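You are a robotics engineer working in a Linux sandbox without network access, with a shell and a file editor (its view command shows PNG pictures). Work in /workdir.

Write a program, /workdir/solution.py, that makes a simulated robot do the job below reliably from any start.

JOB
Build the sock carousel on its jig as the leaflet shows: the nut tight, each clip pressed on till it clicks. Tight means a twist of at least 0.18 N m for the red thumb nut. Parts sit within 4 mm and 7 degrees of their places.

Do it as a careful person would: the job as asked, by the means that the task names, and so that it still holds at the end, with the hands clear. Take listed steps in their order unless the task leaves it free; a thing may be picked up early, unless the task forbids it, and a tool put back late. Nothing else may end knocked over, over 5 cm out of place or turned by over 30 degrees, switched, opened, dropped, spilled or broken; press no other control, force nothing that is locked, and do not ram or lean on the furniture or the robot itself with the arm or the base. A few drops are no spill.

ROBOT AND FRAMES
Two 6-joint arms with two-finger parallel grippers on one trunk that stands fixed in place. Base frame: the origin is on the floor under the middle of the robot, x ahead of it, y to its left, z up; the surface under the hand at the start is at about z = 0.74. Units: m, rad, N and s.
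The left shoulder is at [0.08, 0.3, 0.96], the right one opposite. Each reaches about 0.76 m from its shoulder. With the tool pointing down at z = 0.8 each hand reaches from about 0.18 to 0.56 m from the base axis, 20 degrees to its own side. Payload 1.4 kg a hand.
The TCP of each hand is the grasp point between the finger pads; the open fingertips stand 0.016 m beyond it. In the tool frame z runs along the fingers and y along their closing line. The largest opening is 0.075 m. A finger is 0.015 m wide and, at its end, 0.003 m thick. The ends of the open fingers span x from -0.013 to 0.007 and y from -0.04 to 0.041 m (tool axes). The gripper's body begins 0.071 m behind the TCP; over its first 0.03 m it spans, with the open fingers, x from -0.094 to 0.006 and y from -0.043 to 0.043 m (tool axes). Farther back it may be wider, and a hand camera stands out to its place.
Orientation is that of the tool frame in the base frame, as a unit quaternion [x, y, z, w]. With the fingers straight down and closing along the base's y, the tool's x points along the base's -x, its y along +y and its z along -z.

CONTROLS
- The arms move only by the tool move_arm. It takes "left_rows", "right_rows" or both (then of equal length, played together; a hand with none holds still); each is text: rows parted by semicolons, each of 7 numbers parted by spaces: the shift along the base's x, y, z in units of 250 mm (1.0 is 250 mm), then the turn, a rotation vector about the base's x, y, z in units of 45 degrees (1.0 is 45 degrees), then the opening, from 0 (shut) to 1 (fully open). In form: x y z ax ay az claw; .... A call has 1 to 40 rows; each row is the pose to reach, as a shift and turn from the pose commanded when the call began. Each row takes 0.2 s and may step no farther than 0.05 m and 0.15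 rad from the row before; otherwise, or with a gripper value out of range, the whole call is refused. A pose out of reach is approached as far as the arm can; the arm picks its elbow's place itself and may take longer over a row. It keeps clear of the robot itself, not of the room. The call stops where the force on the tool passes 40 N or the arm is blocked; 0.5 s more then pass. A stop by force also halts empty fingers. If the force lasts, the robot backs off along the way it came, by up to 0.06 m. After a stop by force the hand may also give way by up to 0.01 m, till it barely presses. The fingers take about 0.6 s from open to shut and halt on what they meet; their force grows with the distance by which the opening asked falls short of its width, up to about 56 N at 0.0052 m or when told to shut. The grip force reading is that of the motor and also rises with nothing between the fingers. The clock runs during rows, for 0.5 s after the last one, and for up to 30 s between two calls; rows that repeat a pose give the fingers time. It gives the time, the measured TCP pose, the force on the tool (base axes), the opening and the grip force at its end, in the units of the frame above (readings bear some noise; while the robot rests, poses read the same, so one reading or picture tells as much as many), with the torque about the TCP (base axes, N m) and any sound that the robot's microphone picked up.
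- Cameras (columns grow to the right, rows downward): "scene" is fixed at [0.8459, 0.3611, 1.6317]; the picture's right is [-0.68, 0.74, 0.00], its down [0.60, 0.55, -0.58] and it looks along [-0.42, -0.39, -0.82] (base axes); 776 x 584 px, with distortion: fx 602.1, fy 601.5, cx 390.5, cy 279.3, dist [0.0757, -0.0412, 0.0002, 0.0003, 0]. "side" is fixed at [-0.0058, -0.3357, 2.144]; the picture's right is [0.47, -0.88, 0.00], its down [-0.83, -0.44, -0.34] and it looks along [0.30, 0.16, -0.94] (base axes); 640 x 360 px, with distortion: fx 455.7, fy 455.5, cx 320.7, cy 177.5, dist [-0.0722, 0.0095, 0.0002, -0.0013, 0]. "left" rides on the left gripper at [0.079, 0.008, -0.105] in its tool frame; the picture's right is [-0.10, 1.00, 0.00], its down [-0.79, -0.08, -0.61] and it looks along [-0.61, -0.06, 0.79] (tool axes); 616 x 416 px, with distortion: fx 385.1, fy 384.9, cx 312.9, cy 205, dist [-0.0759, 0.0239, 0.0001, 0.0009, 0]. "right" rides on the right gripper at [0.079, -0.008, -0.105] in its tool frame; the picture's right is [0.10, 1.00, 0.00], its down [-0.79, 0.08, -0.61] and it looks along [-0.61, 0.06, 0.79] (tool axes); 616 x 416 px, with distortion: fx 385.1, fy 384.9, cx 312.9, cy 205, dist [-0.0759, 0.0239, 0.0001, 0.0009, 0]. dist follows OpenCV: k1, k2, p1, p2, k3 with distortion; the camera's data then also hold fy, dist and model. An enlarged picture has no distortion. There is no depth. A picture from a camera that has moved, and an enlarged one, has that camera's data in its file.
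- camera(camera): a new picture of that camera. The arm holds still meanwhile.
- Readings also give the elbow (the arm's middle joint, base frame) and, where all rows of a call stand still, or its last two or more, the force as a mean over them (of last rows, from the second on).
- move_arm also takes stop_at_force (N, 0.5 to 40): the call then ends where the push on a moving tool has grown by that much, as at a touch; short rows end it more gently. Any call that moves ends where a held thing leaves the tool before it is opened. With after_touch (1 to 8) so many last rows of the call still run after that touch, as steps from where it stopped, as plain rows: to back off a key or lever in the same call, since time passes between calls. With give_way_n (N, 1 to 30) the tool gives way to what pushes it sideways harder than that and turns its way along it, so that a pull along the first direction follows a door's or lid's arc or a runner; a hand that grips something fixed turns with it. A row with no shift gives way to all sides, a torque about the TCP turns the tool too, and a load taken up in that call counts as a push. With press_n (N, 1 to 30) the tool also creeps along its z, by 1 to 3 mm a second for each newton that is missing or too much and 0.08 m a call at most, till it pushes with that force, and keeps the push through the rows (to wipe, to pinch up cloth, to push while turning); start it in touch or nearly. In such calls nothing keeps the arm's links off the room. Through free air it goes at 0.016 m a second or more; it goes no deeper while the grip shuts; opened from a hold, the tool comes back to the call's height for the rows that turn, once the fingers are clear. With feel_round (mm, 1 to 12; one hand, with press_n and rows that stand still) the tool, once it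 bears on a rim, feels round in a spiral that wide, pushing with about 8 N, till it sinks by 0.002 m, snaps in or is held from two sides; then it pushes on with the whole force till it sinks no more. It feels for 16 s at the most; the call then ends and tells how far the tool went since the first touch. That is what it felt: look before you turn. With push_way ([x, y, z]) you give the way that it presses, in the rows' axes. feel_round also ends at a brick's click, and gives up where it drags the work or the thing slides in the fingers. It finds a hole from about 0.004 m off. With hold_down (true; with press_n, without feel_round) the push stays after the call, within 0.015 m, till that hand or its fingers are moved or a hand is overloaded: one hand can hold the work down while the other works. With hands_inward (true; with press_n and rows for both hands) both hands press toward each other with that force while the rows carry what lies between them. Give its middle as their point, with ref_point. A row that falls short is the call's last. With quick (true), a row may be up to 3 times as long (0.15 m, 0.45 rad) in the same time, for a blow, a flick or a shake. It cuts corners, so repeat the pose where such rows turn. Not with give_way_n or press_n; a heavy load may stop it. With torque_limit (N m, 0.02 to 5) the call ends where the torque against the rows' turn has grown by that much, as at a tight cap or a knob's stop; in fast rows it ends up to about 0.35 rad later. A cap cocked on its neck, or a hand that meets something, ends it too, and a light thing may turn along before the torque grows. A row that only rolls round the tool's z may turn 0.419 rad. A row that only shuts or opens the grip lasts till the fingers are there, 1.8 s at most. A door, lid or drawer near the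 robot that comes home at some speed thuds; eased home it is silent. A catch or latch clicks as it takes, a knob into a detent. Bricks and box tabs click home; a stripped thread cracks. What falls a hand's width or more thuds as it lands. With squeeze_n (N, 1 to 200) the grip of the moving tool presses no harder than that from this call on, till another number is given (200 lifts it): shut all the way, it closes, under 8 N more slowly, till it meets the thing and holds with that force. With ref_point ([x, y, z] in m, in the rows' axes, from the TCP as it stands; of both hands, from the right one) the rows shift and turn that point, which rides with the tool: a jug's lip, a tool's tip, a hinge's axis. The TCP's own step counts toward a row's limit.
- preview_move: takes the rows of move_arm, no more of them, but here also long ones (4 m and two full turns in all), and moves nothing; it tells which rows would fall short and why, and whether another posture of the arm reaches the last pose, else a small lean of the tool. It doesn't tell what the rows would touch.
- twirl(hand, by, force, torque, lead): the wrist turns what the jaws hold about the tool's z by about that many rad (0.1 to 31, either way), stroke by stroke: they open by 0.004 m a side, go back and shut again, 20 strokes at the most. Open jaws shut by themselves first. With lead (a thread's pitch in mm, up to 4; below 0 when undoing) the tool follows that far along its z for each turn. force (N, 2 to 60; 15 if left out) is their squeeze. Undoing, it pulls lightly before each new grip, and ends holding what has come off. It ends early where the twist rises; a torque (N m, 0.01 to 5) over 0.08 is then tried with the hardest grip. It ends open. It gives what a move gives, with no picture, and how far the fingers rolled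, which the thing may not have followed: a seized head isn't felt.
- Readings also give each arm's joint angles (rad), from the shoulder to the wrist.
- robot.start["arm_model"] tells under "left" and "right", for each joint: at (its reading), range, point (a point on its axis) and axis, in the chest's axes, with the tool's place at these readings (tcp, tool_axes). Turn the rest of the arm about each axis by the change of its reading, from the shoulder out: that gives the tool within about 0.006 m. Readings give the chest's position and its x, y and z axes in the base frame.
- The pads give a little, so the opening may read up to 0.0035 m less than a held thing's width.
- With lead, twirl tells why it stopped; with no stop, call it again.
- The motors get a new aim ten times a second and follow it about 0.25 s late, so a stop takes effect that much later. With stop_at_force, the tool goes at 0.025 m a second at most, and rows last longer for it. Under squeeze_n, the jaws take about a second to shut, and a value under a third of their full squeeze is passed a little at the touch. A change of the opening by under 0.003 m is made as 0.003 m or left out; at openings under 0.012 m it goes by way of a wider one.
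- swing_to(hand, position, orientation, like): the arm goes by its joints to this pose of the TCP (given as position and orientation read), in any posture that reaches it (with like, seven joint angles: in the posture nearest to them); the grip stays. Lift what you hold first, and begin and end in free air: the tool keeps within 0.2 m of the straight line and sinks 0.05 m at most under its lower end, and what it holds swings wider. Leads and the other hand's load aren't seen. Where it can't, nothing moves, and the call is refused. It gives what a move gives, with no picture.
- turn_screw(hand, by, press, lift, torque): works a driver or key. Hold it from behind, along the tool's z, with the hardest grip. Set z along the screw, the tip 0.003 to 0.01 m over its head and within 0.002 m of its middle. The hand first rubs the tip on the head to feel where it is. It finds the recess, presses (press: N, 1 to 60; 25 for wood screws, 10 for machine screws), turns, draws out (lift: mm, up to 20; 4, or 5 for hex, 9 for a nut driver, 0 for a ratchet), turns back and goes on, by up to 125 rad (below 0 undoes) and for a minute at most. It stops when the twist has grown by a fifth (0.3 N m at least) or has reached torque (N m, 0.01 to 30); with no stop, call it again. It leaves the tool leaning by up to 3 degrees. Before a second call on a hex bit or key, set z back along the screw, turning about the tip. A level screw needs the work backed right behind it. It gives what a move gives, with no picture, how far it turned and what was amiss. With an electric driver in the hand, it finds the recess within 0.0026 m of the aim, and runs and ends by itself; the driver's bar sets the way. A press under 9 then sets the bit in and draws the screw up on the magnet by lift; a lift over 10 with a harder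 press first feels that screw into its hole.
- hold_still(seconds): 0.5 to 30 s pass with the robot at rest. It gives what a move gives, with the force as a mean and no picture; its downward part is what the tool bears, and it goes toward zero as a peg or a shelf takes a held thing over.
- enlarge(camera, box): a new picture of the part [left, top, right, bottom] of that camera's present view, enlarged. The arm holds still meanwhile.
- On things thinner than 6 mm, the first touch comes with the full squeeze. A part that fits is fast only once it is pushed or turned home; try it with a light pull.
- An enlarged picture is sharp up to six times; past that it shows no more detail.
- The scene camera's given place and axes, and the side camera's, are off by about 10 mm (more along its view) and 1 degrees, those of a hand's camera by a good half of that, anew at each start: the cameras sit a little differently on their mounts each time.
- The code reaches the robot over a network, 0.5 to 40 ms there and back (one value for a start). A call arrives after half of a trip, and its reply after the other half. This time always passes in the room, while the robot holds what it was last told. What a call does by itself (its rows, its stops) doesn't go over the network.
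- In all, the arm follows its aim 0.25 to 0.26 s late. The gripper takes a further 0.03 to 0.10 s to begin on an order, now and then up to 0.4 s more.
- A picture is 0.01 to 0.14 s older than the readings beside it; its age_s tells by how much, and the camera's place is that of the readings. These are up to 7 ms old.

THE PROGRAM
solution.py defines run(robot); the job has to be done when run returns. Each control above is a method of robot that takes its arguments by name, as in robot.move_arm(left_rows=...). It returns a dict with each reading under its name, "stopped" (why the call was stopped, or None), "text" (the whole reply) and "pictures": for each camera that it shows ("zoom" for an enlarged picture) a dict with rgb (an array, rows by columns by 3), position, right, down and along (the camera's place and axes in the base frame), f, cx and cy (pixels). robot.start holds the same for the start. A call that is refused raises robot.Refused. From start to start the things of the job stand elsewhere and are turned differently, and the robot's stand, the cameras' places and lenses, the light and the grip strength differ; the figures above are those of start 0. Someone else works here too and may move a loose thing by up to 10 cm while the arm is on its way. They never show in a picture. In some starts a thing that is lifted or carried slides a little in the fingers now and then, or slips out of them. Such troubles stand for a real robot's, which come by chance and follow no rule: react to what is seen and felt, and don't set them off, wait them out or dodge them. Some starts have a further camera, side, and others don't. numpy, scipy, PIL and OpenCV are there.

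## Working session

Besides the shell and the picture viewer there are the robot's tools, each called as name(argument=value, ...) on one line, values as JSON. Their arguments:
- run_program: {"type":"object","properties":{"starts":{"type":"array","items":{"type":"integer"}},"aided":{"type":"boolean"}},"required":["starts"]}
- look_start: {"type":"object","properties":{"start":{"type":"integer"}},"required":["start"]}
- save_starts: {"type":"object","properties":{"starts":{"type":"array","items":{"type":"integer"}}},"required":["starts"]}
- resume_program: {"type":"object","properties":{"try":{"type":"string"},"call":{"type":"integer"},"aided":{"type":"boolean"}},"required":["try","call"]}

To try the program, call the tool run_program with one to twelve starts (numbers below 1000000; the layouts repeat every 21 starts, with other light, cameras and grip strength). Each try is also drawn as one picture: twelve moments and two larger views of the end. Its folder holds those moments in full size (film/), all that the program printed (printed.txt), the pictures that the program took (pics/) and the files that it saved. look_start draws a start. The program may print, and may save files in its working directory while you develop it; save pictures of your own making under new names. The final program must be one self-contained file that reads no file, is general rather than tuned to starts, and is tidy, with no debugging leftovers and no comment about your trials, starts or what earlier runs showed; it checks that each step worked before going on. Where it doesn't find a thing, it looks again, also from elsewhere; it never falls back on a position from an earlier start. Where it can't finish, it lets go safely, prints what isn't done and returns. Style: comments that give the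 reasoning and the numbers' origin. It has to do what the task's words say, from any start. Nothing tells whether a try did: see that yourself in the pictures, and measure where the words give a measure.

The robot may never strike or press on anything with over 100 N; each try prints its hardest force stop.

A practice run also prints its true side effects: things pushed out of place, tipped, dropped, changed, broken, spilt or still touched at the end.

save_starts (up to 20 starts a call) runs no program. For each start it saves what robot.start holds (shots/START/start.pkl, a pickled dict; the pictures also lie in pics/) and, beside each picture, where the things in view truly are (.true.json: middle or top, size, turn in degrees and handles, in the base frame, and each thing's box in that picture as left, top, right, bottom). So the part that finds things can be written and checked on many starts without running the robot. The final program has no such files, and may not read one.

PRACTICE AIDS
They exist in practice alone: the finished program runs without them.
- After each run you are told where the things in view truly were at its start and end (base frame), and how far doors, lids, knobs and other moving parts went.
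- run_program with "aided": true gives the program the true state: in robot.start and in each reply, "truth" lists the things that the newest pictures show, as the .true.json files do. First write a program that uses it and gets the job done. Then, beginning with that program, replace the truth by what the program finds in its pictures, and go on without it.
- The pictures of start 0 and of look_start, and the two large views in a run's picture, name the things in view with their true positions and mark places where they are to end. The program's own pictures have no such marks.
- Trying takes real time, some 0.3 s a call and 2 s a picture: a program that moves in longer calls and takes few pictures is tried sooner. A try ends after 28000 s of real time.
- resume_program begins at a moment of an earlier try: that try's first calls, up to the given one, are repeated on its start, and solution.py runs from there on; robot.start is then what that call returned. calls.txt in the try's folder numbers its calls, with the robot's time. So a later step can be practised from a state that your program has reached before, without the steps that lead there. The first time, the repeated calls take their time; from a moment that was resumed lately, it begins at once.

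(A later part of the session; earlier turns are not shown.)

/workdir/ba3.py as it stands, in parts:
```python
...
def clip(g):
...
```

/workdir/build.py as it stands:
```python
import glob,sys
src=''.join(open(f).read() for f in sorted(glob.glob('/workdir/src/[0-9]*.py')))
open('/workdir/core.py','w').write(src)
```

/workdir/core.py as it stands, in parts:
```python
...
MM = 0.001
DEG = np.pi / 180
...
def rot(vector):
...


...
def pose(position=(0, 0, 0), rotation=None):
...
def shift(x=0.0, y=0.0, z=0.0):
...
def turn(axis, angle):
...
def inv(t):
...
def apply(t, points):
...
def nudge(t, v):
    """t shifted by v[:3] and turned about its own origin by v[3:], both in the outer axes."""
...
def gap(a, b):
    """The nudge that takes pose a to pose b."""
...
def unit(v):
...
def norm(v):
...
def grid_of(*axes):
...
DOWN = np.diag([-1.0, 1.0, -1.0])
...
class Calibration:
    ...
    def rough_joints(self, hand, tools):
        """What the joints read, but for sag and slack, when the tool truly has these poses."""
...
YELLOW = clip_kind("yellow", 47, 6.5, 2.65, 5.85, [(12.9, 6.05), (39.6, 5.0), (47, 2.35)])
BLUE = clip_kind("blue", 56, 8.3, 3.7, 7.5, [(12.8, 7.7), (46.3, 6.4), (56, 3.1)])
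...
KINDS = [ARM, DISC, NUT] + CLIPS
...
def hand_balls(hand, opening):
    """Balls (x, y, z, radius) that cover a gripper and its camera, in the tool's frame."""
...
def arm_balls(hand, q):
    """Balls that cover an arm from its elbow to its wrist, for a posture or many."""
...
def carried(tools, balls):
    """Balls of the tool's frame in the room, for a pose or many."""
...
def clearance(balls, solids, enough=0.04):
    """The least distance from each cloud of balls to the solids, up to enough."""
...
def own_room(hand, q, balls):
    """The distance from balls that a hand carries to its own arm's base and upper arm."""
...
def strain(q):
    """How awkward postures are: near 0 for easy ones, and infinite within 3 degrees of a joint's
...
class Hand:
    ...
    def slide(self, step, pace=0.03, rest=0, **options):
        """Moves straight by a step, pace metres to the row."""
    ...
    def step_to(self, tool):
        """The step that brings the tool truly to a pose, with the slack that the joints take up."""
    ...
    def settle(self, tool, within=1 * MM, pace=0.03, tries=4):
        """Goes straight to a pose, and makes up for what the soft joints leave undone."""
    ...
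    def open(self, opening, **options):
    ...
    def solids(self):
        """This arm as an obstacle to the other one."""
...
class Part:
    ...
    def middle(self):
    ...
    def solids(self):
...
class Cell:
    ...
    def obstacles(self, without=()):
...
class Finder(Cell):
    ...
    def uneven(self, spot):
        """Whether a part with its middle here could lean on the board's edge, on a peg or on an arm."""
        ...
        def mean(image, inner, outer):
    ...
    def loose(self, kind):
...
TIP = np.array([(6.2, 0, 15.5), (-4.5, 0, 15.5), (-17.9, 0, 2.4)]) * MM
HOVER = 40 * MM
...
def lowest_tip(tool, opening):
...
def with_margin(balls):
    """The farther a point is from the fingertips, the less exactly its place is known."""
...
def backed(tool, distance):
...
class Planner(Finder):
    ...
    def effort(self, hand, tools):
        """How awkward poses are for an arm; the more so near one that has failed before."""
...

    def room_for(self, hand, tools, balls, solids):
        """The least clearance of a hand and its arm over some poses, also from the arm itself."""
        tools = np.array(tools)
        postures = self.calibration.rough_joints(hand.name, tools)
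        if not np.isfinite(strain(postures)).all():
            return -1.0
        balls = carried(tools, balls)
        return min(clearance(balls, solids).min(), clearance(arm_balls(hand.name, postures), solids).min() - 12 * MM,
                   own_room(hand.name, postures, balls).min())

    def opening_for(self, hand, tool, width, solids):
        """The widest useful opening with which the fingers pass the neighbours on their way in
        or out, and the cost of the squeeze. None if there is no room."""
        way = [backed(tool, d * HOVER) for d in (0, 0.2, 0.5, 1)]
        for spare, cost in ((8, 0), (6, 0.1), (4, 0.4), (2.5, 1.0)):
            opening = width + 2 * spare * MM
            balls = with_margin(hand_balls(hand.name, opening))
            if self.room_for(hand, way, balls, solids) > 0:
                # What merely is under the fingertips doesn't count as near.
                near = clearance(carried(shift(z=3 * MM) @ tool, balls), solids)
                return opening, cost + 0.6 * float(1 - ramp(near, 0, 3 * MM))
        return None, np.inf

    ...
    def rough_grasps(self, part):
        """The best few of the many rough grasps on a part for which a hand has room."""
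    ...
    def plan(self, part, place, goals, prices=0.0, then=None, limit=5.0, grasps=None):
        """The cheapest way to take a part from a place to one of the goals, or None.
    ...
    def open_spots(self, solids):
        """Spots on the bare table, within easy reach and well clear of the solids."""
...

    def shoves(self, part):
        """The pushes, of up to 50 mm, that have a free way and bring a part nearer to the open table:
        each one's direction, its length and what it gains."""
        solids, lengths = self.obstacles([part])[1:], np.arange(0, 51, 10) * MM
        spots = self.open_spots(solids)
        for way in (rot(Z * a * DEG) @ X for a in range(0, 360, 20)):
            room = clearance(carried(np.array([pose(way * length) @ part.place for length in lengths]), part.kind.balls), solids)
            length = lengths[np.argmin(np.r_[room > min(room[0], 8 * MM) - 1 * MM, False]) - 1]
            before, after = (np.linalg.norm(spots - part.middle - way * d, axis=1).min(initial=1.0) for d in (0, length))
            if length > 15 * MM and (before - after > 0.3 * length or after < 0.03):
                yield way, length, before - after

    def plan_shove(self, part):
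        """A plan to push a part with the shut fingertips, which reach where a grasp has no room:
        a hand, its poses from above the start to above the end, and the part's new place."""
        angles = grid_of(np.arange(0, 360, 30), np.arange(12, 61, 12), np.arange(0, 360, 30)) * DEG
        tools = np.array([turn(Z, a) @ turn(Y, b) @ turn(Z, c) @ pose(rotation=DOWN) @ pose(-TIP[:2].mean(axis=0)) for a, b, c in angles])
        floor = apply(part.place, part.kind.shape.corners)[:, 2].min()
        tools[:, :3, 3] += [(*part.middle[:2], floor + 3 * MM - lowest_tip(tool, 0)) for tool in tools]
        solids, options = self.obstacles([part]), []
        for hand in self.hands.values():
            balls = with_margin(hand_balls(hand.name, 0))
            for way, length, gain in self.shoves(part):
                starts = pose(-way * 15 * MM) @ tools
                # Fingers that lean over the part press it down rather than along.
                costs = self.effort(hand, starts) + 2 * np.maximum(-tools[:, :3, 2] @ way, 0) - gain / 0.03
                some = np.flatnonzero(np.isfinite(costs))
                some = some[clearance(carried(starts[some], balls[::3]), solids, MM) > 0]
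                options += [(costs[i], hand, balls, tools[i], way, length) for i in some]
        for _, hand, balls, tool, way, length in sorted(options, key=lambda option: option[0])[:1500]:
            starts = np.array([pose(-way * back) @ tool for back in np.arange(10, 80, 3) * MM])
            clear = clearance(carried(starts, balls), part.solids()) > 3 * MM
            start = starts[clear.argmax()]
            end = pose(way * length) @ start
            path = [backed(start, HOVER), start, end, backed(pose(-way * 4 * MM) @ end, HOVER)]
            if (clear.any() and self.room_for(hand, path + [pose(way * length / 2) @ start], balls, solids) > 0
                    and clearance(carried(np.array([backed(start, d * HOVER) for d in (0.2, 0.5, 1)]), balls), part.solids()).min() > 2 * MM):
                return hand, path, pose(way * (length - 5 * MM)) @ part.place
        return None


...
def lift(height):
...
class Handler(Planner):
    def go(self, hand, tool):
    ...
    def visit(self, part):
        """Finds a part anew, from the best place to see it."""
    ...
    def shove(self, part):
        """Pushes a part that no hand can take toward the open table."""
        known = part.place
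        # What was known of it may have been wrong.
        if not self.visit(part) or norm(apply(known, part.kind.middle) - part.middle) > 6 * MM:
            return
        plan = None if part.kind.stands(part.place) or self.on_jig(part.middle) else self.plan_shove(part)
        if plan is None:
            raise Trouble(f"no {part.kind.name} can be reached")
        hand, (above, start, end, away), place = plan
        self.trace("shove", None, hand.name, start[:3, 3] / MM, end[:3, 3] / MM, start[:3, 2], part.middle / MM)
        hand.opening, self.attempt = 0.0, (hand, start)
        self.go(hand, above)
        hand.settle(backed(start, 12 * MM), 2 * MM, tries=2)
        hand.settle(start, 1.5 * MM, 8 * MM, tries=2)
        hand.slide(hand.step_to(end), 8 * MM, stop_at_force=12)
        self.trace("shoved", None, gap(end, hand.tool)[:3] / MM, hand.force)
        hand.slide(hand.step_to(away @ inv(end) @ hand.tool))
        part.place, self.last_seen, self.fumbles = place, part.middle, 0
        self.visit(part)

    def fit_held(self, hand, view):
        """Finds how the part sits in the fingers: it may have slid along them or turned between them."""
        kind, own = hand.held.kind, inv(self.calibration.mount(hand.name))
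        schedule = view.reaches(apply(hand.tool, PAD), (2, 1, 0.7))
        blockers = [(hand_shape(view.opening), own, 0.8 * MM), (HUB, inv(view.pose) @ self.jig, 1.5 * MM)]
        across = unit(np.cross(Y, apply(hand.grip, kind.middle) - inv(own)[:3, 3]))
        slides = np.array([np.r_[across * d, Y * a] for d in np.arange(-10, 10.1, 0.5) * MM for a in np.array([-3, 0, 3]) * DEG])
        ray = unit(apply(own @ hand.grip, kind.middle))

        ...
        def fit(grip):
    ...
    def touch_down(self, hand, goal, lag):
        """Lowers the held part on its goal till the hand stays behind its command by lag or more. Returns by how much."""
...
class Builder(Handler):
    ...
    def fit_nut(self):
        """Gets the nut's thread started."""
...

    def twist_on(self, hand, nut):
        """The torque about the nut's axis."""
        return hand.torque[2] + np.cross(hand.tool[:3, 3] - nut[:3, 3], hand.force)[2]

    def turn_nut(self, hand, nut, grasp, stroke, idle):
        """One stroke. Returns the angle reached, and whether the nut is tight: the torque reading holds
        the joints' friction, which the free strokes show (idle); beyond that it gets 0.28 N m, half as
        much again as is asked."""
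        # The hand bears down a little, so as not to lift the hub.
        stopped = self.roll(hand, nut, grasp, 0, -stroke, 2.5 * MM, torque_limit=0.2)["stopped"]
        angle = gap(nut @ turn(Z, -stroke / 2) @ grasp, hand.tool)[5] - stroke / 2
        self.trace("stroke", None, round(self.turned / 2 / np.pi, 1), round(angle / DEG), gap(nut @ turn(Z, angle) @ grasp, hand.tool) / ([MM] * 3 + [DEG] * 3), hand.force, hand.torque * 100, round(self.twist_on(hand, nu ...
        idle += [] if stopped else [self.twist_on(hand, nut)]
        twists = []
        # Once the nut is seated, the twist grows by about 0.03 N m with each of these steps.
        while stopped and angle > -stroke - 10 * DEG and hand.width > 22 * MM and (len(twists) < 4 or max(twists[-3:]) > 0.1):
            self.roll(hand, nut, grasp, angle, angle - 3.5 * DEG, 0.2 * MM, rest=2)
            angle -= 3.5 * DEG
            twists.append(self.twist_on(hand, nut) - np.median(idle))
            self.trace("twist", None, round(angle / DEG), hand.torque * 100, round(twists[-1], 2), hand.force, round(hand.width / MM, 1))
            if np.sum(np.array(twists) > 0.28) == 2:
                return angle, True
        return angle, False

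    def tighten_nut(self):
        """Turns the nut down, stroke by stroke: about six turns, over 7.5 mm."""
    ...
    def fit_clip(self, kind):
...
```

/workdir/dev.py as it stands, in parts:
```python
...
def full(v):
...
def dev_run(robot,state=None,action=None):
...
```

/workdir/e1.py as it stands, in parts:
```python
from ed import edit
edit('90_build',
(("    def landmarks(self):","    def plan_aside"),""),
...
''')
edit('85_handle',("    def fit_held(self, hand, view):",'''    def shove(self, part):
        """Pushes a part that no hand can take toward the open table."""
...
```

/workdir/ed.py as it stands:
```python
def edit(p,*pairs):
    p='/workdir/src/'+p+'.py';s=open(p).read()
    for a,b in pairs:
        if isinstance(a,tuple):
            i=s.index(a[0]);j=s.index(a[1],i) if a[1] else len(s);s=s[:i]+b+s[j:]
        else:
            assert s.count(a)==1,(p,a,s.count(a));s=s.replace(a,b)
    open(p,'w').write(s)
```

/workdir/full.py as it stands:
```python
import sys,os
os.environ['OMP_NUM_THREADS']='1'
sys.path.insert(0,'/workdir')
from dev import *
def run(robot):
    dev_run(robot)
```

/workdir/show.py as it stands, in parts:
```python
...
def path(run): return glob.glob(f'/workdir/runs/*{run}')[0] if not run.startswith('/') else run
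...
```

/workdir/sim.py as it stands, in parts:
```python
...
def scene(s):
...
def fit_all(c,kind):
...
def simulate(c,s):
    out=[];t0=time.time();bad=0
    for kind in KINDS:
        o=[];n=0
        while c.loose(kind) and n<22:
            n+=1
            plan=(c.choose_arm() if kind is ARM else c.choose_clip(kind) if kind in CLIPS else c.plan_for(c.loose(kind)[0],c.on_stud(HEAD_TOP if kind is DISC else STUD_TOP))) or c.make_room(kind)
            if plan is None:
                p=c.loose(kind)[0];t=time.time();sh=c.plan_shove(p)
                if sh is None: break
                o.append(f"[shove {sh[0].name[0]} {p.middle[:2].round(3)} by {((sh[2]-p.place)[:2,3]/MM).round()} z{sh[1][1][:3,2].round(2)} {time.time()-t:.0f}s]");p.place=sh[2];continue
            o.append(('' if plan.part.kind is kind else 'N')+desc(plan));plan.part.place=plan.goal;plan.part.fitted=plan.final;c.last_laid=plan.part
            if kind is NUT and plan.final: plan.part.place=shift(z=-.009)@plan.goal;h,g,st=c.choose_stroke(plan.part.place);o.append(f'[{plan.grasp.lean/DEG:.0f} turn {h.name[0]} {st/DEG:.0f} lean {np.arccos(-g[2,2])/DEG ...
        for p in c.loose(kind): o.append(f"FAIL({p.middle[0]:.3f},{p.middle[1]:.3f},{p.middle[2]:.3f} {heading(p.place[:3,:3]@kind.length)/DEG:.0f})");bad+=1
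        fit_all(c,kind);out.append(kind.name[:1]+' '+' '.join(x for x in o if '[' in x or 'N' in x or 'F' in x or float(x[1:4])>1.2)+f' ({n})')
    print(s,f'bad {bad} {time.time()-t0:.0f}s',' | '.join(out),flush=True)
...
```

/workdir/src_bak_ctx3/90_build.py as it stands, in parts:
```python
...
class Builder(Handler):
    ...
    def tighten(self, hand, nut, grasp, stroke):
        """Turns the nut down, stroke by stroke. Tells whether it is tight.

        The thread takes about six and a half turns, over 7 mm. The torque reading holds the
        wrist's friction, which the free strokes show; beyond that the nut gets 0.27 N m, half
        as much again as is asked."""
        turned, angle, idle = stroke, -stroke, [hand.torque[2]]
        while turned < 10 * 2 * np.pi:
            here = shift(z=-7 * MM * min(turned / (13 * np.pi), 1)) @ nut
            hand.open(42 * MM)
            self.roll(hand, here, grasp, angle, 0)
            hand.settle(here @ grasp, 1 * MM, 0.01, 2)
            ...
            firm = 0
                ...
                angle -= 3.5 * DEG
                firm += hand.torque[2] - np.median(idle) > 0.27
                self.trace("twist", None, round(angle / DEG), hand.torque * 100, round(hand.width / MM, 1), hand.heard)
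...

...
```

```bash
cd /workdir && cat > q7.py <<'EOF'
from sim import *
rng=np.random.default_rng(0)
c=scene(18);kind=BLUE;p=min(c.loose(kind),key=lambda p:norm(p.middle[:2]-(.18,-.132)))
c.parts=[p];solids=c.obstacles([p])
L=p.place[:3,:3]@kind.length;W=np.cross(Z,L)
def rooms(hand,R,spot,balls,h):
    tools=np.array([pose(rotation=r)@pose(-TIP[:2].mean(axis=0)) for r in R]);tools[:,:3,3]+=[(*spot[:2],TABLE+h-lowest_tip(t,0)) for t in tools]
    q=c.calibration.rough_joints(hand.name,tools);ok=np.isfinite(strain(q));out=np.full((len(R),4),-1.)
    if ok.any():
        b=carried(tools[ok],balls)
        out[ok]=np.c_[clearance(b,solids[1:3]),clearance(b,solids[:1]+solids[3:])+.002,clearance(arm_balls(hand.name,q[ok]),solids)-.012,own_room(hand.name,q[ok],b)]
    return out,tools,q
for hand in c.hands.values():
  balls=with_margin(hand_balls(hand.name,0))[::2]
  for t,w,h in [(-.02,.015,3),(0,.015,3),(-.02,0,15),(0,0,15),(-.02,-.015,3),(0,-.015,3),(.02,.015,3)]:
    spot=p.middle+t*L+w*W
    R=np.array([rot(Z*a)@rot(Y*b)@rot(Z*cc)@DOWN for a,b,cc in rng.uniform([0,0,0],[360,85,360],(1500,3))*DEG])
    for s in (.3,.2,.1,.05,.03,.02):
        o,tools,q=rooms(hand,R,spot,balls,h*MM);k=np.argsort(-o.min(axis=1))[:15]
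        best=(o[k[0]],tools[k[0]],q[k[0]])
        R=np.array([rot(rng.normal(size=3)*s*(j>0))@R[i] for i in k for j in range(20)])
    print(hand.name,t,w,h,spot[:2],(best[0]/MM).round(1),best[1][:3,2].round(2),best[1][:3,0].round(2),(best[2]/DEG).round())
EOF
OMP_NUM_THREADS=1 python q7.py
```

```text
left -0.02 0.015 3 [ 0.194 -0.153] [ -2.5  -2.6  23.2 182.8] [-0.17 -0.18 -0.97] [-0.33  0.94 -0.11] [70. 62. 62. 50. 78. -1.]
left 0 0.015 3 [ 0.175 -0.146] [ -7.7  -7.5  28.  138.5] [-0.46 -0.05 -0.89] [ 0.12  0.99 -0.12] [ 69.  79.  31.  77.  64. -32.]
left -0.02 0 15 [ 0.199 -0.139] [ 2.7  2.  28.  97.1] [-0.17  0.03 -0.98] [-0.33  0.94  0.09] [70. 77. 31. 78. 82. -1.]
left 0 0 15 [ 0.18  -0.132] [ -0.3  -0.4  28.  163.1] [-0.31 -0.13 -0.94] [-0.37  0.93 -0.01] [68. 62. 62. 56. 71. -1.]
left -0.02 -0.015 3 [ 0.204 -0.125] [ -2.1  -2.6  16.  129.4] [-0.08  0.05 -1.  ] [-0.33  0.94  0.07] [71. 70. 47. 67. 88. -0.]
left 0 -0.015 3 [ 0.185 -0.118] [ -5.5  -6.   22.5 188.9] [-0.22 -0.14 -0.96] [-0.33  0.94 -0.06] [68. 56. 73. 47. 76. -3.]
left 0.02 0.015 3 [ 0.156 -0.139] [  0.3  -5.3  11.3 118.9] [-0.61 -0.08 -0.79] [-0.08  1.   -0.04] [ 67.  81.  31.  80.  55. -24.]
right -0.02 0.015 3 [ 0.194 -0.153] [ 8.3  6.2  8.7 88.1] [-0.44  0.46 -0.77] [0.14 0.89 0.44] [  6.  36. 141.  32.  59.  92.]
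right 0 0.015 3 [ 0.175 -0.146] [ 0.8  0.5  8.3 88.2] [-0.08  0.93 -0.37] [-0.95 -0.18 -0.26] [ -3.  45. 150.   5.  22. -34.]
right -0.02 0 15 [ 0.199 -0.139] [ 9.4  8.5 13.2 84.2] [-0.59  0.62 -0.52] [0.59 0.77 0.24] [  3.  48. 132.  49.  49. 107.]
right 0 0 15 [ 0.18  -0.132] [ 1.9  2.5  1.6 88.6] [-0.44  0.55 -0.71] [0.02 0.79 0.61] [  8.  37. 143.  28.  52.  83.]
right -0.02 -0.015 3 [ 0.204 -0.125] [ 2.3  2.   9.5 93.4] [-0.25  0.57 -0.79] [0.16 0.82 0.54] [ 10.  32. 152.   9.  52. 104.]
right 0 -0.015 3 [ 0.185 -0.118] [-4.1 -3.4 -1.7 90. ] [-0.38  0.58 -0.72] [0.26 0.81 0.52] [ 11.  37. 148.  17.  49. 104.]
right 0.02 0.015 3 [ 0.156 -0.139] [-1.7 -0.9  7.4 90.2] [-0.2   0.92 -0.35] [-0.92 -0.3  -0.25] [  2.  47. 147.  13.  22. -42.]
```

```bash
cd /workdir && cat > e2.py <<'EOF'
from ed import edit
edit('80_plan',
(("    def room_for(self","    def opening_for"),'''    def rooms_for(self, hand, tools, balls, solids):
        """The clearance of a hand and its arm in each pose, also from the arm itself; -1 where it can't reach."""
        postures = self.calibration.rough_joints(hand.name, tools)
        rooms, some = np.full(tools.shape[:-2], -1.0), np.isfinite(strain(postures))
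        balls, postures = carried(tools[some], balls), postures[some]
        rooms[some] = np.min([clearance(balls, solids), clearance(arm_balls(hand.name, postures), solids) - 12 * MM,
                              own_room(hand.name, postures, balls)], axis=0)
        return rooms

    def room_for(self, hand, tools, balls, solids):
        return self.rooms_for(hand, np.array(tools), balls, solids).min()

'''),
(("    def shoves(self, part):",None),'''    def shoves(self, part):
        """The pushes, of up to 50 mm, that have a free way and bring a part nearer to the open table:
        for each its direction (three numbers), its length and what it gains."""
        solids, lengths = self.obstacles([part])[1:], np.arange(0, 51, 10) * MM
        spots = self.open_spots(solids)
        for way in (rot(Z * a * DEG) @ X for a in range(0, 360, 20)):
            room = clearance(carried(np.array([pose(way * length) @ part.place for length in lengths]), part.kind.balls), solids)
            length = lengths[np.argmin(np.r_[room > min(room[0], 8 * MM) - 1 * MM, False]) - 1]
            before, after = (np.linalg.norm(spots - part.middle - way * d, axis=1).min(initial=1.0) for d in (0, length))
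            if length > 15 * MM and (before - after > 0.3 * length or after < 0.03):
                yield *way, length, before - after

    def shove_path(self, part, way, length, angles, share, berth):
        """The poses of a push, from above its start to above its end. It meets the part at a share
        of the way from its middle to its end, and the fingertips come down a berth away from it."""
        kind, tool = part.kind, turn(Z, angles[0]) @ turn(Y, angles[1]) @ turn(Z, angles[2]) @ pose(rotation=DOWN) @ pose(-TIP[:2].mean(axis=0))
        spots = apply(part.place, kind.middle + share * kind.length * (kind.high - kind.middle)) - np.outer(np.arange(0, 130, 2) * MM, way)
        spot = spots[np.argmax(np.abs(apply(inv(part.place), spots) - kind.middle).__gt__(kind.high - kind.middle).any(axis=1))] - berth * way
        start = pose((*spot[:2], apply(part.place, kind.shape.corners)[:, 2].min() + 3 * MM - lowest_tip(tool, 0))) @ tool
        middle, end = (pose(way * s * (berth + length - 5 * MM)) @ start for s in (0.5, 1))
        return [backed(start, HOVER), backed(start, 0.4 * HOVER), start, middle, end, backed(pose(-way * 4 * MM) @ end, HOVER)]

    def plan_shove(self, part):
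        """A plan to push a part with the shut fingertips, which reach where a grasp has no room: a hand,
        its path and the part's shift. Such places are narrow, so random tries are bred toward more room."""
        shoves, solids, plans = np.array(list(self.shoves(part))), self.obstacles([part]), []
        low, high = np.array([(0, len(shoves) - 0.01), (-4, 4), (0, 70 * DEG), (-4, 4), (-0.8, 0.8), (8 * MM, 35 * MM)]).T
        for hand in self.hands.values() if len(shoves) else ():
            tries, balls = self.random.uniform(low, high, (2000, 6)), with_margin(hand_balls(hand.name, 0))
            for spread in (0.08, 0.05, 0.03, 0.02, 0.01, 0.005, 0):
                pushes, some = shoves[tries[:, 0].astype(int)], balls[::4 if len(tries) > 400 else 1]
                paths = np.array([self.shove_path(part, push[:3], push[3], t[1:4], *t[4:]) for push, t in zip(pushes, tries)])
                rooms = np.minimum(self.rooms_for(hand, paths, some, solids).min(axis=1), clearance(carried(paths[:, :3], some), part.solids()).min(axis=1) - 1 * MM)
                # Fingers that lean over the part press it down rather than along, and a push near its end only turns it.
                costs = (np.minimum(self.effort(hand, paths).max(axis=1), 9) + 2 * np.maximum(-(paths[:, 0, :3, 2] * pushes[:, :3]).sum(axis=1), 0)
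                         + np.abs(tries[:, 4]) - pushes[:, 4] / 0.03 - np.minimum(rooms, 2 * MM) / MM)
                best = np.argsort(costs)[:16]
                plans += [(costs[k], hand, paths[k], pushes[k, :3] * pushes[k, 3]) for k in best if rooms[k] > 0 and not spread]
                tries = np.clip(tries[best] + spread * (high - low) * self.random.normal(size=(20, 16, 6)) * (np.arange(20) > 0)[:, None, None], low, high).reshape(-1, 6)
        return min(plans, key=lambda plan: plan[0])[1:] if plans else None
'''))
edit('80_plan',("np.argmax(np.abs(apply(inv(part.place), spots) - kind.middle).__gt__(kind.high - kind.middle).any(axis=1))","np.argmax((np.abs(apply(inv(part.place), spots) - kind.middle) > kind.high - kind.middle).any(axis=1))"))
edit('85_handle',("hand, (above, start, end, away), place = plan","hand, (above, _, start, _, end, away), push = plan"),
("part.place, self.last_seen, self.fumbles = place, part.middle, 0","part.place, self.last_seen, self.fumbles = pose(0.7 * push) @ part.place, part.middle, 0"))
EOF
python e2.py && python build.py && python - <<'EOF'
s=open('/workdir/sim.py').read()
s=s.replace("by {((sh[2]-p.place)[:2,3]/MM).round()} z{sh[1][1][:3,2].round(2)} {time.time()-t:.0f}s]\");p.place=sh[2]","by {(sh[2][:2]/MM).round()} at {(sh[1][2][:2,3]/MM).round()} z{sh[1][1][:3,2].round(2)} {time.time()-t:.0f}s]\");p.place=pose(sh[2]*.8)@p.place")
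open('/workdir/sim.py','w').write(s)
EOF
(OMP_NUM_THREADS=1 timeout 550 python sim.py 3  > s1.txt 2>&1 &  OMP_NUM_THREADS=1 timeout 550 python sim.py 18 17 19 > s2.txt 2>&1; wait); cat s1.txt s2.txt
```

```text
3 bad 0 138s a l0.7[peg]> [shove l [0.63  0.099] by [-9. 49.] at [665.  97.] z[ 0.56 -0.47 -0.68] 11s] l1.1[peg]> (8) | c  (1) | t [-18 turn l 170 lean 12] (2) | y r1.1[end]> (14) | b r0.7[0,8]> r0.7[15,8]> (12)
18 bad 1 102s a  (5) | c  (1) | t [0 turn r 200 lean 0] (2) | y r1.3[0,16]> [shove r [ 0.175 -0.397] by [ 7. 39.] at [ 173. -458.] z[-0.54  0.11 -0.83] 9s] [shove r [ 0.181 -0.365] by [-9. 49.] at [ 194. -405.] z[-0.45  0.25 -0.86] 9s] r2.8[30,-24]> (16) | b r0.8[15,16]> FAIL(0.180,-0.132,0.747 160) (10)
17 bad 0 19s a  (5) | c  (1) | t [-18 turn r 140 lean 24] (1) | y r1.5> (13) | b  (10)
19 bad 0 16s a l1.4 (5) | c  (1) | t [0 turn l 200 lean 0] (1) | y r1.3[30,8]> (12) | b  (8)
```

```bash
cd /workdir && cat > q8.py <<'EOF'
from sim import *
c=scene(18);kind=BLUE;p=min(c.loose(kind),key=lambda p:norm(p.middle[:2]-(.18,-.132)))
print([(q.kind.name,q.middle[:2].round(3)) for q in c.parts if norm(q.middle-p.middle)<.15])
for k in range(3):
    sh=c.plan_shove(p);print(sh and (sh[0].name,sh[1][2][:3,3],sh[1][2][:3,2],sh[2]))
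c.parts=[p]
for k in range(3):
    sh=c.plan_shove(p);print(sh and (sh[0].name,sh[1][2][:3,3],sh[1][2][:3,2],sh[2]))
# where would it become graspable?
p0=p.place
for dx,dy,a in ((0,-.02,0),(.01,-.03,0),(.02,-.04,0),(.01,-.02,-35),(.0,-.03,-50),(.02,-.04,-35)):
    p.place=pose((dx,dy,0))@nudge(p0,np.r_[0,0,0,0,0,a*DEG]);print(dx,dy,a,p.middle[:2],len(c.rough_grasps(p)))
EOF
OMP_NUM_THREADS=1 python q8.py
```

```text
[('blue clip', array([ 0.18 , -0.132]))]
None
None
None
None
None
None
0 -0.02 0 [ 0.18  -0.152] 0
0.01 -0.03 0 [ 0.19  -0.162] 0
0.02 -0.04 0 [ 0.2   -0.172] 1
0.01 -0.02 -35 [ 0.2   -0.139] 0
0.0 -0.03 -50 [ 0.197 -0.145] 2
0.02 -0.04 -35 [ 0.21  -0.159] 9
```

```bash
cd /workdir && cat > q9.py <<'EOF'
from sim import *
import core
c=scene(18);kind=BLUE;p=min(c.loose(kind),key=lambda p:norm(p.middle[:2]-(.18,-.132)))
core.with_margin=lambda b:b+[0,0,0,.0005]
for fitted in (0,1):
    if fitted:
        for k in KINDS[:4]: fit_all(c,k)
    for k in range(3):
        sh=c.plan_shove(p);print(fitted,sh and (sh[0].name,sh[1][2][:3,3],sh[1][2][:3,2],sh[2],c.rooms_for(sh[0],sh[1],hand_balls(sh[0].name,0),c.obstacles([p])[1:])/MM))
    print(len(c.rough_grasps(p)))
EOF
OMP_NUM_THREADS=1 python q9.py
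```

```text
0 None
0 None
0 None
0
1 None
1 None
1 None
0
```

```bash
cd /workdir && cat > q9.py <<'EOF'
from sim import *
import core
c=scene(18);kind=BLUE;p=min(c.loose(kind),key=lambda p:norm(p.middle[:2]-(.18,-.132)))
c.parts=[p];solids=c.obstacles([p]);rng=np.random.default_rng(1)
low, high = np.array([(-4, 4), (0, 70 * DEG), (-4, 4), (-0.9, 0.9), (8 * MM, 35 * MM)]).T
for hand in c.hands.values():
  balls=hand_balls(hand.name,0)[::2]
  for a in (-100,-70):
    way=rot(Z*a*DEG)@X
    tries=rng.uniform(low,high,(3000,5))
    for spread in (.08,.05,.03,.02,.01,.005,.003,0):
        paths=np.array([c.shove_path(p,way,.03,t[:3],*t[3:]) for t in tries])
        r=c.rooms_for(hand,paths,balls,solids);o=clearance(carried(paths[:,:3],balls),p.solids())
        k=np.argsort(-np.minimum(r.min(axis=1),o.min(axis=1)))[:16];b=k[0];res=(r[b]/MM,o[b]/MM,paths[b][2][:3,3],paths[b][2][:3,2],paths[b][2][:3,0],tries[b][3:])
        tries=np.clip(tries[k]+spread*(high-low)*rng.normal(size=(20,16,5))*(np.arange(20)>0)[:,None,None],low,high).reshape(-1,5)
    print(hand.name,a,*[x.round(2) for x in res])
EOF
OMP_NUM_THREADS=1 python q9.py
```

```text
left -100 [ 3.56 -1.41 -3.02 -3.   -1.84  3.23] [40.   36.36 25.73] [ 0.21 -0.09  0.76] [-0.11 -0.45 -0.89] [-0.31  0.86 -0.4 ] [-0.71  0.03]
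left -70 [ 4.78  0.94 -1.62 -0.59 -1.8  10.65] [32.31 13.9   4.83] [ 0.19 -0.11  0.76] [-0.16 -0.04 -0.99] [-0.34  0.94  0.02] [-0.8   0.02]
right -100 [ 5.78 -0.86 -2.54 -2.47 -2.62  5.43] [20.24 11.36 12.18] [ 0.21 -0.11  0.76] [-0.18  0.58 -0.79] [-0.12 -0.81 -0.57] [-0.63  0.02]
right -70 [ 8.06  0.39 -2.16 -2.16 -2.16  9.73] [21.89 14.13 14.75] [ 0.19 -0.11  0.76] [-0.28  0.51 -0.82] [-0.   -0.85 -0.53] [-0.88  0.03]
```

```bash
cd /workdir && cat > solution.py <<'EOF'
import sys,os
os.environ['OMP_NUM_THREADS']='1'
sys.path.insert(0,'/workdir')
from dev import *
def drag(c,part,press):
    if not c.visit(part): return
    spots=c.open_spots(c.obstacles([part])[1:])
    way=unit(rot(Z*1.2)@(part.place[:3,:3]@part.kind.length)*[1,1,0])
    top=apply(part.place,part.kind.shape.corners)[:,2].max()
    tools=np.array([pose((*part.middle[:2],top))@turn(Z,a)@turn(Y,b)@turn(Z,cc)@pose(rotation=DOWN)@pose(-TIP[:2].mean(axis=0)) for a,b,cc in grid_of(np.arange(0,6,.5),[.5],np.arange(0,6,.5))])
    hand,k=min(((h,int(np.argmin(c.effort(h,tools)+(c.rooms_for(h,tools,hand_balls(h.name,0),c.obstacles([part]))<.005)*9))) for h in c.hands.values()),key=lambda p:c.effort(p[0],tools[p[1]][None])[0])
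    tool=tools[k];hand.opening=0.;c.go(hand,shift(z=.04)@tool);hand.settle(shift(z=.008)@tool,1*MM,.01,3)
    f0=hand.force.copy();hand.slide(lift(-.008-press),.004,rest=1);f1=hand.force-f0;before=part.middle;t0=hand.tool
    hand.slide(np.r_[way*.035,0,0,0],.005);f2=hand.force-f0;t1=hand.tool
    hand.slide(lift(.05));ok=c.visit(part)
    c.trace('DRAG',None,ok,press,f1,f2,way*35,(t1-t0)[:3,3]/MM,(t0[2,3]-tool[2,3])/MM,(part.middle-before)/MM)
def act(c):
    c.fit_nut();c.tighten_nut()
    free=lambda p:not c.uneven(p.middle) and .25<p.middle[0]<.55
    ps=[p for p in c.loose(BLUE)+c.loose(YELLOW) if free(p)]
    drag(c,ps[0],.004);drag(c,ps[0],.009);drag(c,ps[1],.006)
    c.shove(ps[0]);c.trace('after shove',None,ps[0].middle/MM)
    c.fit_clip(YELLOW)
def run(robot):
    dev_run(robot,'/workdir/runs/027_start27/state245.pkl',act)
EOF
```

```text
(no output)
```

resume_program(try="027_start27", call=245, aided=true)

```text
start 27: the program ran to its end; ended at 851 s after 290 calls; force stops 0; side effects: none; picture: runs/028_start27/film.png
truly, at the start (base frame, m): carousel arm middle [0.564, 0.272, 0.75], turned 154.0 degrees; carousel arm middle [0.552, 0.403, 0.75], turned -118.0 degrees; carousel arm middle [0.325, 0.319, 0.75], turned -6.0 degrees; carousel arm middle [0.305, 0.094, 0.75], turned -115.0 degrees; carousel arm middle [0.397, 0.437, 0.75], turned 69.0 degrees; clamp disc middle [0.398, 0.218, 0.746], turned 21.0 degrees; red thumb nut middle [0.48, 0.464, 0.748], turned -80.0 degrees; yellow sock clip middle [0.363, -0.277, 0.758], turned 142.0 degrees; yellow sock clip middle [0.461, -0.244, 0.758], turned -89.0 degrees; yellow sock clip middle [0.372, -0.339, 0.758], turned -68.0 degrees; yellow sock clip middle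 [0.543, -0.347, 0.758], turned 71.0 degrees; yellow sock clip middle [0.414, -0.163, 0.746], turned -18.0 degrees; blue sock clip middle [0.313, -0.371, 0.754], turned -91.0 degrees; blue sock clip middle [0.609, -0.057, 0.748], turned 164.0 degrees; blue sock clip middle [0.432, -0.386, 0.748], turned 62.0 degrees; blue sock clip middle [0.532, -0.403, 0.748], turned 48.0 degrees
truly, at the end (base frame, m): carousel arm middle [0.403, 0.044, 0.83], turned 147.0 degrees; carousel arm middle [0.539, 0.002, 0.83], turned 1.0 degrees; carousel arm middle [0.404, -0.042, 0.83], turned -144.0 degrees; carousel arm middle [0.487, 0.072, 0.83], turned 73.0 degrees; carousel arm middle [0.486, -0.07, 0.83], turned -72.0 degrees; clamp disc middle [0.464, 0.002, 0.838], turned 23.0 degrees; red thumb nut middle [0.464, 0.002, 0.852], turned -56.0 degrees; yellow sock clip middle [0.363, -0.277, 0.758], turned 142.0 degrees; yellow sock clip middle [0.461, -0.244, 0.758], turned -89.0 degrees; yellow sock clip middle [0.372, -0.339, 0.758], turned -68.0 degrees; yellow sock clip middle [0.543, -0.347, 0.758], turned 71.0 degrees; yellow sock clip middle [0.405, 0.042, 0.856], turned -35.0 degrees; blue sock clip middle [0.313, -0.371, 0.754], turned -91.0 degrees; blue sock clip middle [0.609, -0.057, 0.748], turned 164.0 degrees; blue sock clip middle [0.432, -0.386, 0.748], turned 62.0 degrees; blue sock clip middle [0.532, -0.403, 0.748], turned 48.0 degrees
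[5, 1, 1, 1, 0] 535 calls, wall 941 cpu 33 []
```

```bash
cd /workdir && cut -c1-190 runs/028_start27/trace.txt | grep -v " seen \| more " | head -130
```

```text
245 plan thumb nut True 0.048 left [-18.   0.   0.] [-1.8  1.8 23.2] 0.044 [476.6 468.8 748.3] [464.4   1.5 853. ]
248 pin [69.] 1.0 1.0 [478.1 468.  749.2] 0.2
252 take [-1.2 -0.5 -1.1 -3.   1.3  1.1] 0.026 53.6 [0.9 0.7 0.2]
257 held 0.72 0.72 [-0.4  0.1  0.2  0.2 -0.7 -0. ] 26.2 0.0
257 target 0.3 905 [ 1.1  1.6  0.5  0.5 -0.2  1.5] [0. 0. 0.]
261 touch [0. 0.] [ 0.6 -0.6 -3.3 -0.  -0.1  0.1] 5.795 [ 2.1 -2.1  4. ]
266 lift0
266 lift [-0.1 -0.   3.1] 1271 0.035 0.092 [-2.6  2.  -2.2]
268 first [  1.4   0.5  -2.9  -0.1  -0.6 -39.4] [ 0.7 -1.5  2.8] [-5. -4.  3.]
271 stroke? 0.452 right 110 [ 0.   0.2 -1. ]
274 target 0.37 903 [ 1.  -0.4  0.7 -0.2  0.8 -0.8] [ 0.5 -0.2  1.5]
279 stroke 0.1 -109 [-3.7  1.8 -7.9  0.3  0.4 -0. ] [-1.8  0.2  0.2] [ 3. -1.  7.] 0.07 26.5
285 stroke 0.4 -109 [-2.6  2.6 -0.1  0.3 -0.1 -0. ] [-2.4 -1.1  1.3] [-6.  8. 10.] 0.12 25.3
292 stroke 0.7 -109 [-3.2  2.8 -5.5  0.1  0.6 -0. ] [-5.3 -5.4  0.2] [ 8. -1.  7.] 0.13 27.0
298 stroke 1.0 -109 [-3.5  2.2 -0.5  0.7  0.1 -0. ] [0.5 0.4 1.2] [-10.   3.   5.] 0.05 25.5
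305 stroke 1.3 -109 [-4.6  3.1 -6.6  0.6  0.3 -0. ] [ 1.1  0.8 -0.7] [ 8. -2.  9.] 0.08 26.5
312 stroke 1.6 -109 [-1.6  1.6  2.3  0.3  0.4 -0. ] [5.3 5.3 4. ] [-20.   4.  11.] 0.07 26.5
317 stroke 1.9 -109 [-4.4  3.6 -1.6  0.4 -0.2 -0. ] [-5.3 -5.4  0.2] [ 3. 11.  9.] 0.16 25.0
323 stroke 2.2 -109 [-3.3  2.1 -0.4  0.5  0.4 -0. ] [-6.8 -4.9 -0.7] [-3. -4.  8.] 0.14 26.7
328 stroke 2.5 -109 [-3.1  2.4 -0.3  0.3  0.1 -0. ] [-4.4 -2.6  0.1] [-12.   0.   6.] 0.1 26.0
335 stroke 2.8 -109 [-3.8  2.6 -3.   0.1  0.6 -0. ] [-5.2 -3.8 -0.3] [ 4. -1. 11.] 0.16 26.2
340 stroke 3.1 -109 [-2.7  2.5 -2.3  0.5 -0.4 -0. ] [6.  4.9 2.8] [-11.  12.   7.] 0.01 26.7
347 stroke 3.4 -109 [-4.1  2.5 -4.6  0.3  0.1 -0. ] [-4.1 -2.3 -0.1] [7. 1. 5.] 0.08 25.0
354 stroke 3.7 -109 [-2.9  1.6  0.7  0.7  0.1 -0. ] [7.1 6.7 2.7] [-10.   9.   9.] 0.02 26.7
361 stroke 4.0 -109 [-2.1  2.6 -2.5 -0.1  0.1 -0. ] [-4.6 -4.1 -0.3] [ 8. -1.  2.] 0.06 26.0
368 stroke 4.3 -109 [-2.7  2.4 -3.2  0.1  0.3 -0. ] [-3.1 -2.7 -0.8] [ 4. -2.  7.] 0.1 26.0
375 stroke 4.7 -109 [-2.9  1.9  1.  -0.  -0.1 -0. ] [-7.1 -5.   0.7] [2. 1. 2.] 0.08 26.7
380 stroke 5.0 -109 [-3.7  2.4 -1.3  0.4 -0.1 -0. ] [4.4 3.6 1.8] [-1.  8.  7.] 0.03 25.0
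387 stroke 5.3 -109 [-3.2  3.  -3.  -0.3  0.1 -0. ] [-3.9 -3.7 -0.4] [-1. -1. 10.] 0.14 26.7
394 stroke 5.6 -109 [-3.4  1.5 -1.1  0.6  0.5 -0. ] [-2.6 -2.3  0.2] [-12.  -3.   6.] 0.08 26.5
401   ! stopped in row 7 (right hand): the torque grew by the amount asked; the commanded pose is now the measured one None
401 stroke 5.9 -45 [-3.7  0.6 -1.4 -0.3  0.4  0. ] [-1.1 -1.5 -0.2] [3. 4. 3.] 0.04 25.3
402 twist -49 [11. -8. 19.] 0.12 [-2.5 -1.6  0.5] 25.3
403 twist -52 [ 8.  0. 20.] 0.12 [-0.1 -0.7  0.5] 25.0
404 twist -56 [ 1.  6. 23.] 0.16 [ 0.8 -0.8  0.8] 25.0
405 twist -59 [ 4.  5. 25.] 0.18 [-0.6 -1.6  0.1] 25.0
406 twist -63 [ 1.  1. 31.] 0.23 [ 0.5 -0.3  0.3] 25.0
407 twist -66 [ 7.  4. 30.] 0.23 [-1.  -1.1 -0.3] 25.0
408 twist -70 [ 5.  7. 33.] 0.25 [ 1.5 -0.8  1.9] 25.0
409 twist -73 [ 3.  7. 36.] 0.29 [ 1.2 -1.5  0.9] 25.0
410 twist -77 [ 4. -7. 35.] 0.28 [-1.  -1.5  1.1] 25.0
416 target 0.87 172 [-0.3  0.  -0.1  0.   0.   0. ] [ 0.3  0.6 -3.5]
416 arm 0.4 0.883 [-0.2 -1.2  6.3]
418 target 0.86 182 [-0.3  0.   0.3  0.   0.   0. ] [ 0.3  0.6 -3.5]
418 arm 0.318 0.879 [-0.2 -0.3  4.1]
418 arm 0.286 0.883 [-1.6  0.6  3.2]
418 arm 0.452 0.853 [-1.8  0.7  3. ]
418 arm 0.358 0.844 [-0.8  1.9  3.8]
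423 pin [74. 28. 51. 17.] 0.983 1.0 [ 308.3 -103.2  747.7] -3.278
437 pin [70. 30. 47. 26.] 1.0 1.0 [321.1 -90.  748.8] -3.336
437 DRAG True 0.004 [ 0.8 -4.4  0.7] [-0.3 -4.5  1.1] [16.4 30.9 -0. ] [16.2 22.9 -0.4] -0.499 [12.7 13.2  1.1]
440 pin [69. 30. 46. 29.] 1.0 1.0 [320.9 -89.4 748.6] -3.119
451 pin [79. 31. 39. 19.] 1.0 1.0 [323.1 -95.3 747.1] -2.984
451 DRAG True 0.009 [-2.5  1.2  4.3] [-0.6 -4.5 -1.3] [17.7 30.2 -0. ] [ 8.  25.5 -6.9] -1.671 [ 2.2 -5.9 -1.5]
454 pin [69. 27. 41. 19.] 1.0 1.0 [ 415.1 -161.1  748.5] -2.742
464 pin [73. 30. 37. 12.] 1.0 1.0 [ 430.5 -146.2  749.9] -2.75
464 DRAG True 0.006 [ 0.4 -0.7  0.5] [-3.5  0.1  1.4] [22.1 27.1 -0. ] [17.6 17.6 -0.5] -2.686 [15.4 15.   1.3]
469 pin [79. 25. 35. 15.] 1.0 1.0 [324.1 -94.1 747.3] -2.624
469 shove right [ 337.5 -124.1  759.6] [305.4 -68.4 759.6] [ 0.1  0.2 -1. ] [324.1 -94.1 747.3]
476 shoved [0.2 0.5 2.1] [ 0.2 -1.   0.6]
480 pin [70. 18. 31.  9.] 0.917 1.0 [304.6 -45.8 749.5] -2.978
480 after shove [304.6 -45.8 749.5]
480 plan yellow clip False 0.883 right [ 24. -15.   8.] [-11.9  -0.   27.4] 0.033 [ 430.5 -146.2  749.9] [ 311.7 -140.3  747.1]
483 pin [77. 25. 41. 24.] 1.0 1.0 [ 430.6 -146.1  748.9] -2.515
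486 take [ 0.7  0.7 -0.8 -2.8 -2.   4.4] 0.011 54.4 [-0.1 -0.7  1.6]
490 held 0.37 0.43 [ 1.4 -0.7  1.5  1.1 -0.4 -1.1] 11.0 0.032
492 set [-0.3  0.6  5.3 -0.3 -0.4  0.2] 8.794 [-1.  -2.2  4.1]
495 plan yellow clip False 0.013 right [12.  0.  0.] [-12.4   0.   35.8] 0.028 [ 300.  -120.   745.8] [448.5 112.4 820. ]
498 pin [68. 25. 35. 19.] 1.0 1.0 [ 300.4 -119.8  750.3] -2.963
501 take [ 0.2 -0.7 -0.4 -3.3 -1.3 -2.4] 0.011 53.8 [-0.9  0.1  0.1]
504 held 0.67 0.67 [-0.5 -0.1  0.8 -0.1 -1.3  0.1] 11.0 0.018
507 set [ 2.3 -0.5 -0.5  0.8 -0.1 -0.3] 3.024 [0.6 1.5 0.5]
509 plan yellow clip True 0.0 left [0. 0. 0.] [ 0.  -0.5 33.5] 0.028 [448.5 112.4 843.5] [406.3  44.2 831.2]
513 pin [44. 17.] 1.0 0.967 [454.  115.2 846.5] 57.294
516 take [ 0.7 -0.6 -0.5  0.7  1.   0.9] 0.011 54.0 [ 0.1 -1.8  1.2]
521 held 0.43 0.43 [-0.7  0.6 -0.3 -0.6  0.3 -1. ] 11.0 0.08
521 target 0.42 346 [ 0.3  0.7 -0.8 -0.  -0.   0. ] [ 0.3  0.6 -3.5]
522 tap [3.6 0. ] [ 3.3 -3. ] 3.658 4.8
523 tap [-1.  -1.2] [ 0.2 -1.7] 3.543 5.7
524 tap [-1.2 -1.2] [-2.2 -2.3] -2.472 0.8
525 push [ 0.1  0.  -0.8  0.  -0.1  0. ] [ 2.1 -0.8  3.5] 11.0 
526 push [-0.  -0.1 -1.1 -0.3 -0.6  0. ] [2.  1.  5.1] 11.0 
527 push [ 0.2 -0.3 -1.5 -0.3 -0.6  0. ] [ 1.3 -0.3  7.2] 11.0 
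528 push [ 0.3 -0.5 -1.8 -0.4 -0.7 -0. ] [-1.6  1.7  7.8] 11.0 
529 push [-0.2 -0.9 -2.2 -0.4 -0.4 -0.1] [-1.3  1.9  8.9] 11.0 
530 push [-0.4 -1.6 -2.7 -0.6 -0.2 -0.1] [-1.1  2.  11.2] 11.0 
531   ! None snap
531 push [-0.7 -1.5 -3.7 -0.7 -0.1 -0.1] [-1.2  1.5 12.1] 11.0 snap
535 target 0.52 584 [-0.8  0.5 -0.4 -0.4 -0.7  0.6] [ 0.3  0.5 -3.5]
535 after 1.0 0.905
```

```bash
cd /workdir && cat > e3.py <<'EOF'
from ed import edit
edit('80_plan',
(("    def shove_path(self",None),'''    def shove_path(self, part, way, length, angles, share, berth):
        """The poses of a push, from above its start to above its end. It meets the part at a share of
        the way from its middle to its end. The fingertips come down a berth away from it; with no
        berth they come down on it, and drag it."""
        kind, points = part.kind, apply(part.place, part.kind.balls[:, :3])
        spot = apply(part.place, kind.middle + share * kind.length * (kind.high - kind.middle))
        if berth:
            spots = spot - np.outer(np.arange(0, 130, 2) * MM, way)
            beside = (np.abs(apply(inv(part.place), spots) - kind.middle) > kind.high - kind.middle).any(axis=1)
            spot, floor = spots[beside.argmax()] - berth * way, points[:, 2].min()
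        else:
            floor = points[np.linalg.norm((points - spot)[:, :2], axis=1) < 10 * MM, 2].max(initial=spot[2])
        tool = turn(Z, angles[0]) @ turn(Y, angles[1]) @ turn(Z, angles[2]) @ pose(rotation=DOWN) @ pose(-TIP[:2].mean(axis=0))
        start = pose((*spot[:2], floor + 3 * MM - lowest_tip(tool, 0))) @ tool
        middle, end = (pose(way * s * (max(berth - 5 * MM, 0) + length)) @ start for s in (0.5, 1))
        return [backed(start, HOVER), backed(start, 12 * MM), start, middle, end, backed(end, HOVER)]

    def plan_shove(self, part):
        """A plan to push a part with the shut fingertips, which reach where a grasp has no room.
        Such places are narrow, so the best of some random tries are varied till they fit."""
        shoves, solids, plans = np.array(list(self.shoves(part))), self.obstacles([part]), []
        low, high = np.array([(0, len(shoves) - 0.01), (-4, 4), (0, 70 * DEG), (-4, 4), (-0.7, 0.7), (-15 * MM, 35 * MM)]).T
        for hand in self.hands.values() if len(shoves) else ():
            tries, balls = self.random.uniform(low, high, (2000, 6)), with_margin(hand_balls(hand.name, 0))
            for spread in (0.08, 0.05, 0.03, 0.02, 0.01, 0.005, 0):
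                pushes, berths = shoves[tries[:, 0].astype(int)], np.where(tries[:, 5] > 8 * MM, tries[:, 5], 0)
                paths = np.array([self.shove_path(part, push[:3], push[3], t[1:4], t[4], berth) for push, t, berth in zip(pushes, tries, berths)])
                some = balls[::4] if len(tries) > 400 else balls
                rooms = np.minimum(self.rooms_for(hand, paths, some, solids).min(axis=1), clearance(carried(paths[:, :3], some), part.solids()).min(axis=1))
                # Fingers that lean over the part press it down rather than along, and a push near its end only turns it.
                overhang = np.where(berths, 2 * np.maximum(-(paths[:, 0, :3, 2] * pushes[:, :3]).sum(axis=1), 0), 1.0)
                costs = (np.minimum(self.effort(hand, paths).max(axis=1), 9) + overhang + np.abs(tries[:, 4])
                         - pushes[:, 4] / 0.03 - np.minimum(rooms, 2 * MM) / MM)
                best = np.argsort(costs)[:16]
                plans += [SimpleNamespace(cost=costs[k], hand=hand, path=paths[k], drag=not berths[k], shift=pushes[k, :3] * pushes[k, 3])
                          for k in best if rooms[k] > 0 and not spread]
                varied = tries[best] + spread * (high - low) * self.random.normal(size=(20, 16, 6))
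                tries = np.vstack([tries[best], *np.clip(varied, low, high)])
        return min(plans, key=lambda plan: plan.cost, default=None)
'''))
edit('85_handle',(("        hand, (above, _, start","    def fit_held"),'''        hand, (above, near, start, _, end, _) = plan.hand, plan.path
        self.trace("shove", None, hand.name, plan.drag, start[:3, 3] / MM, end[:3, 3] / MM, start[:3, 2], part.middle / MM)
        hand.opening, hand.grip, self.attempt = 0.0, np.eye(4), (hand, start)
        self.go(hand, above)
        hand.settle(near, 2 * MM, tries=2)
        hand.settle(start, 1.5 * MM, 8 * MM, tries=2)
        if plan.drag:
            # A push of a newton or two makes the part follow; a harder one slips off it.
            self.touch_down(hand, shift(z=-3 * MM) @ start, 2.5 * MM)
        hand.slide(hand.step_to(end @ inv(start) @ hand.tool), 8 * MM, stop_at_force=12)
        self.trace("shoved", None, gap(end, hand.tool)[:3] / MM, hand.force)
        hand.slide(hand.step_to(backed(hand.tool, HOVER)))
        part.place, self.last_seen, self.fumbles = pose(0.7 * plan.shift) @ part.place, part.middle, 0
        self.visit(part)

'''))
edit('90_build',(("    def twist_on(self","    def turn_nut"),""),
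(", round(self.twist_on(hand, nut), 2), round(hand.width / MM, 1))",", round(hand.width / MM, 1))"),
("[self.twist_on(hand, nut)]","[hand.torque[2]]"),("self.twist_on(hand, nut) - np.median","hand.torque[2] - np.median"))
EOF
python e3.py && python build.py && python - <<'EOF'
import re
s=open('/workdir/sim.py').read()
i=s.index('                o.append(f"[shove');j=s.index('\n',i)
s=s[:i]+'''                o.append(f"[shove {sh.hand.name[0]} {sh.drag} {p.middle[:2].round(3)} by {(sh.shift[:2]/MM).round()} at {(sh.path[2][:2,3]/MM).round()} z{sh.path[1][:3,2].round(2)} {time.time()-t:.0f}s]");p.place=pose(sh.shift*.8)@p.place;continue'''+s[j:]
open('/workdir/sim.py','w').write(s)
EOF
(OMP_NUM_THREADS=1 timeout 550 python sim.py 3  > s1.txt 2>&1 &  OMP_NUM_THREADS=1 timeout 550 python sim.py 18 > s2.txt 2>&1; wait); cat s1.txt s2.txt; cp full.py solution.py
```

```text
3 bad 0 114s a l0.7[peg]> [shove l True [0.63  0.099] by [-9. 49.] at [624. 109.] z[ 0.41 -0.64 -0.65] 9s] l1.1[peg]> (8) | c  (1) | t [-18 turn l 170 lean 12] (2) | y r1.1[end]> (14) | b r0.7[0,8]> r0.7[15,8]> (12)
18 bad 1 74s a  (5) | c  (1) | t [0 turn r 200 lean 0] (2) | y r1.3[0,16]> [shove r False [ 0.175 -0.397] by [  9. -49.] at [ 176. -347.] z[-0.63 -0.19 -0.75] 9s] r1.5[30,16]> (15) | b r0.7[15,16]> FAIL(0.180,-0.132,0.747 160) (10)
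```

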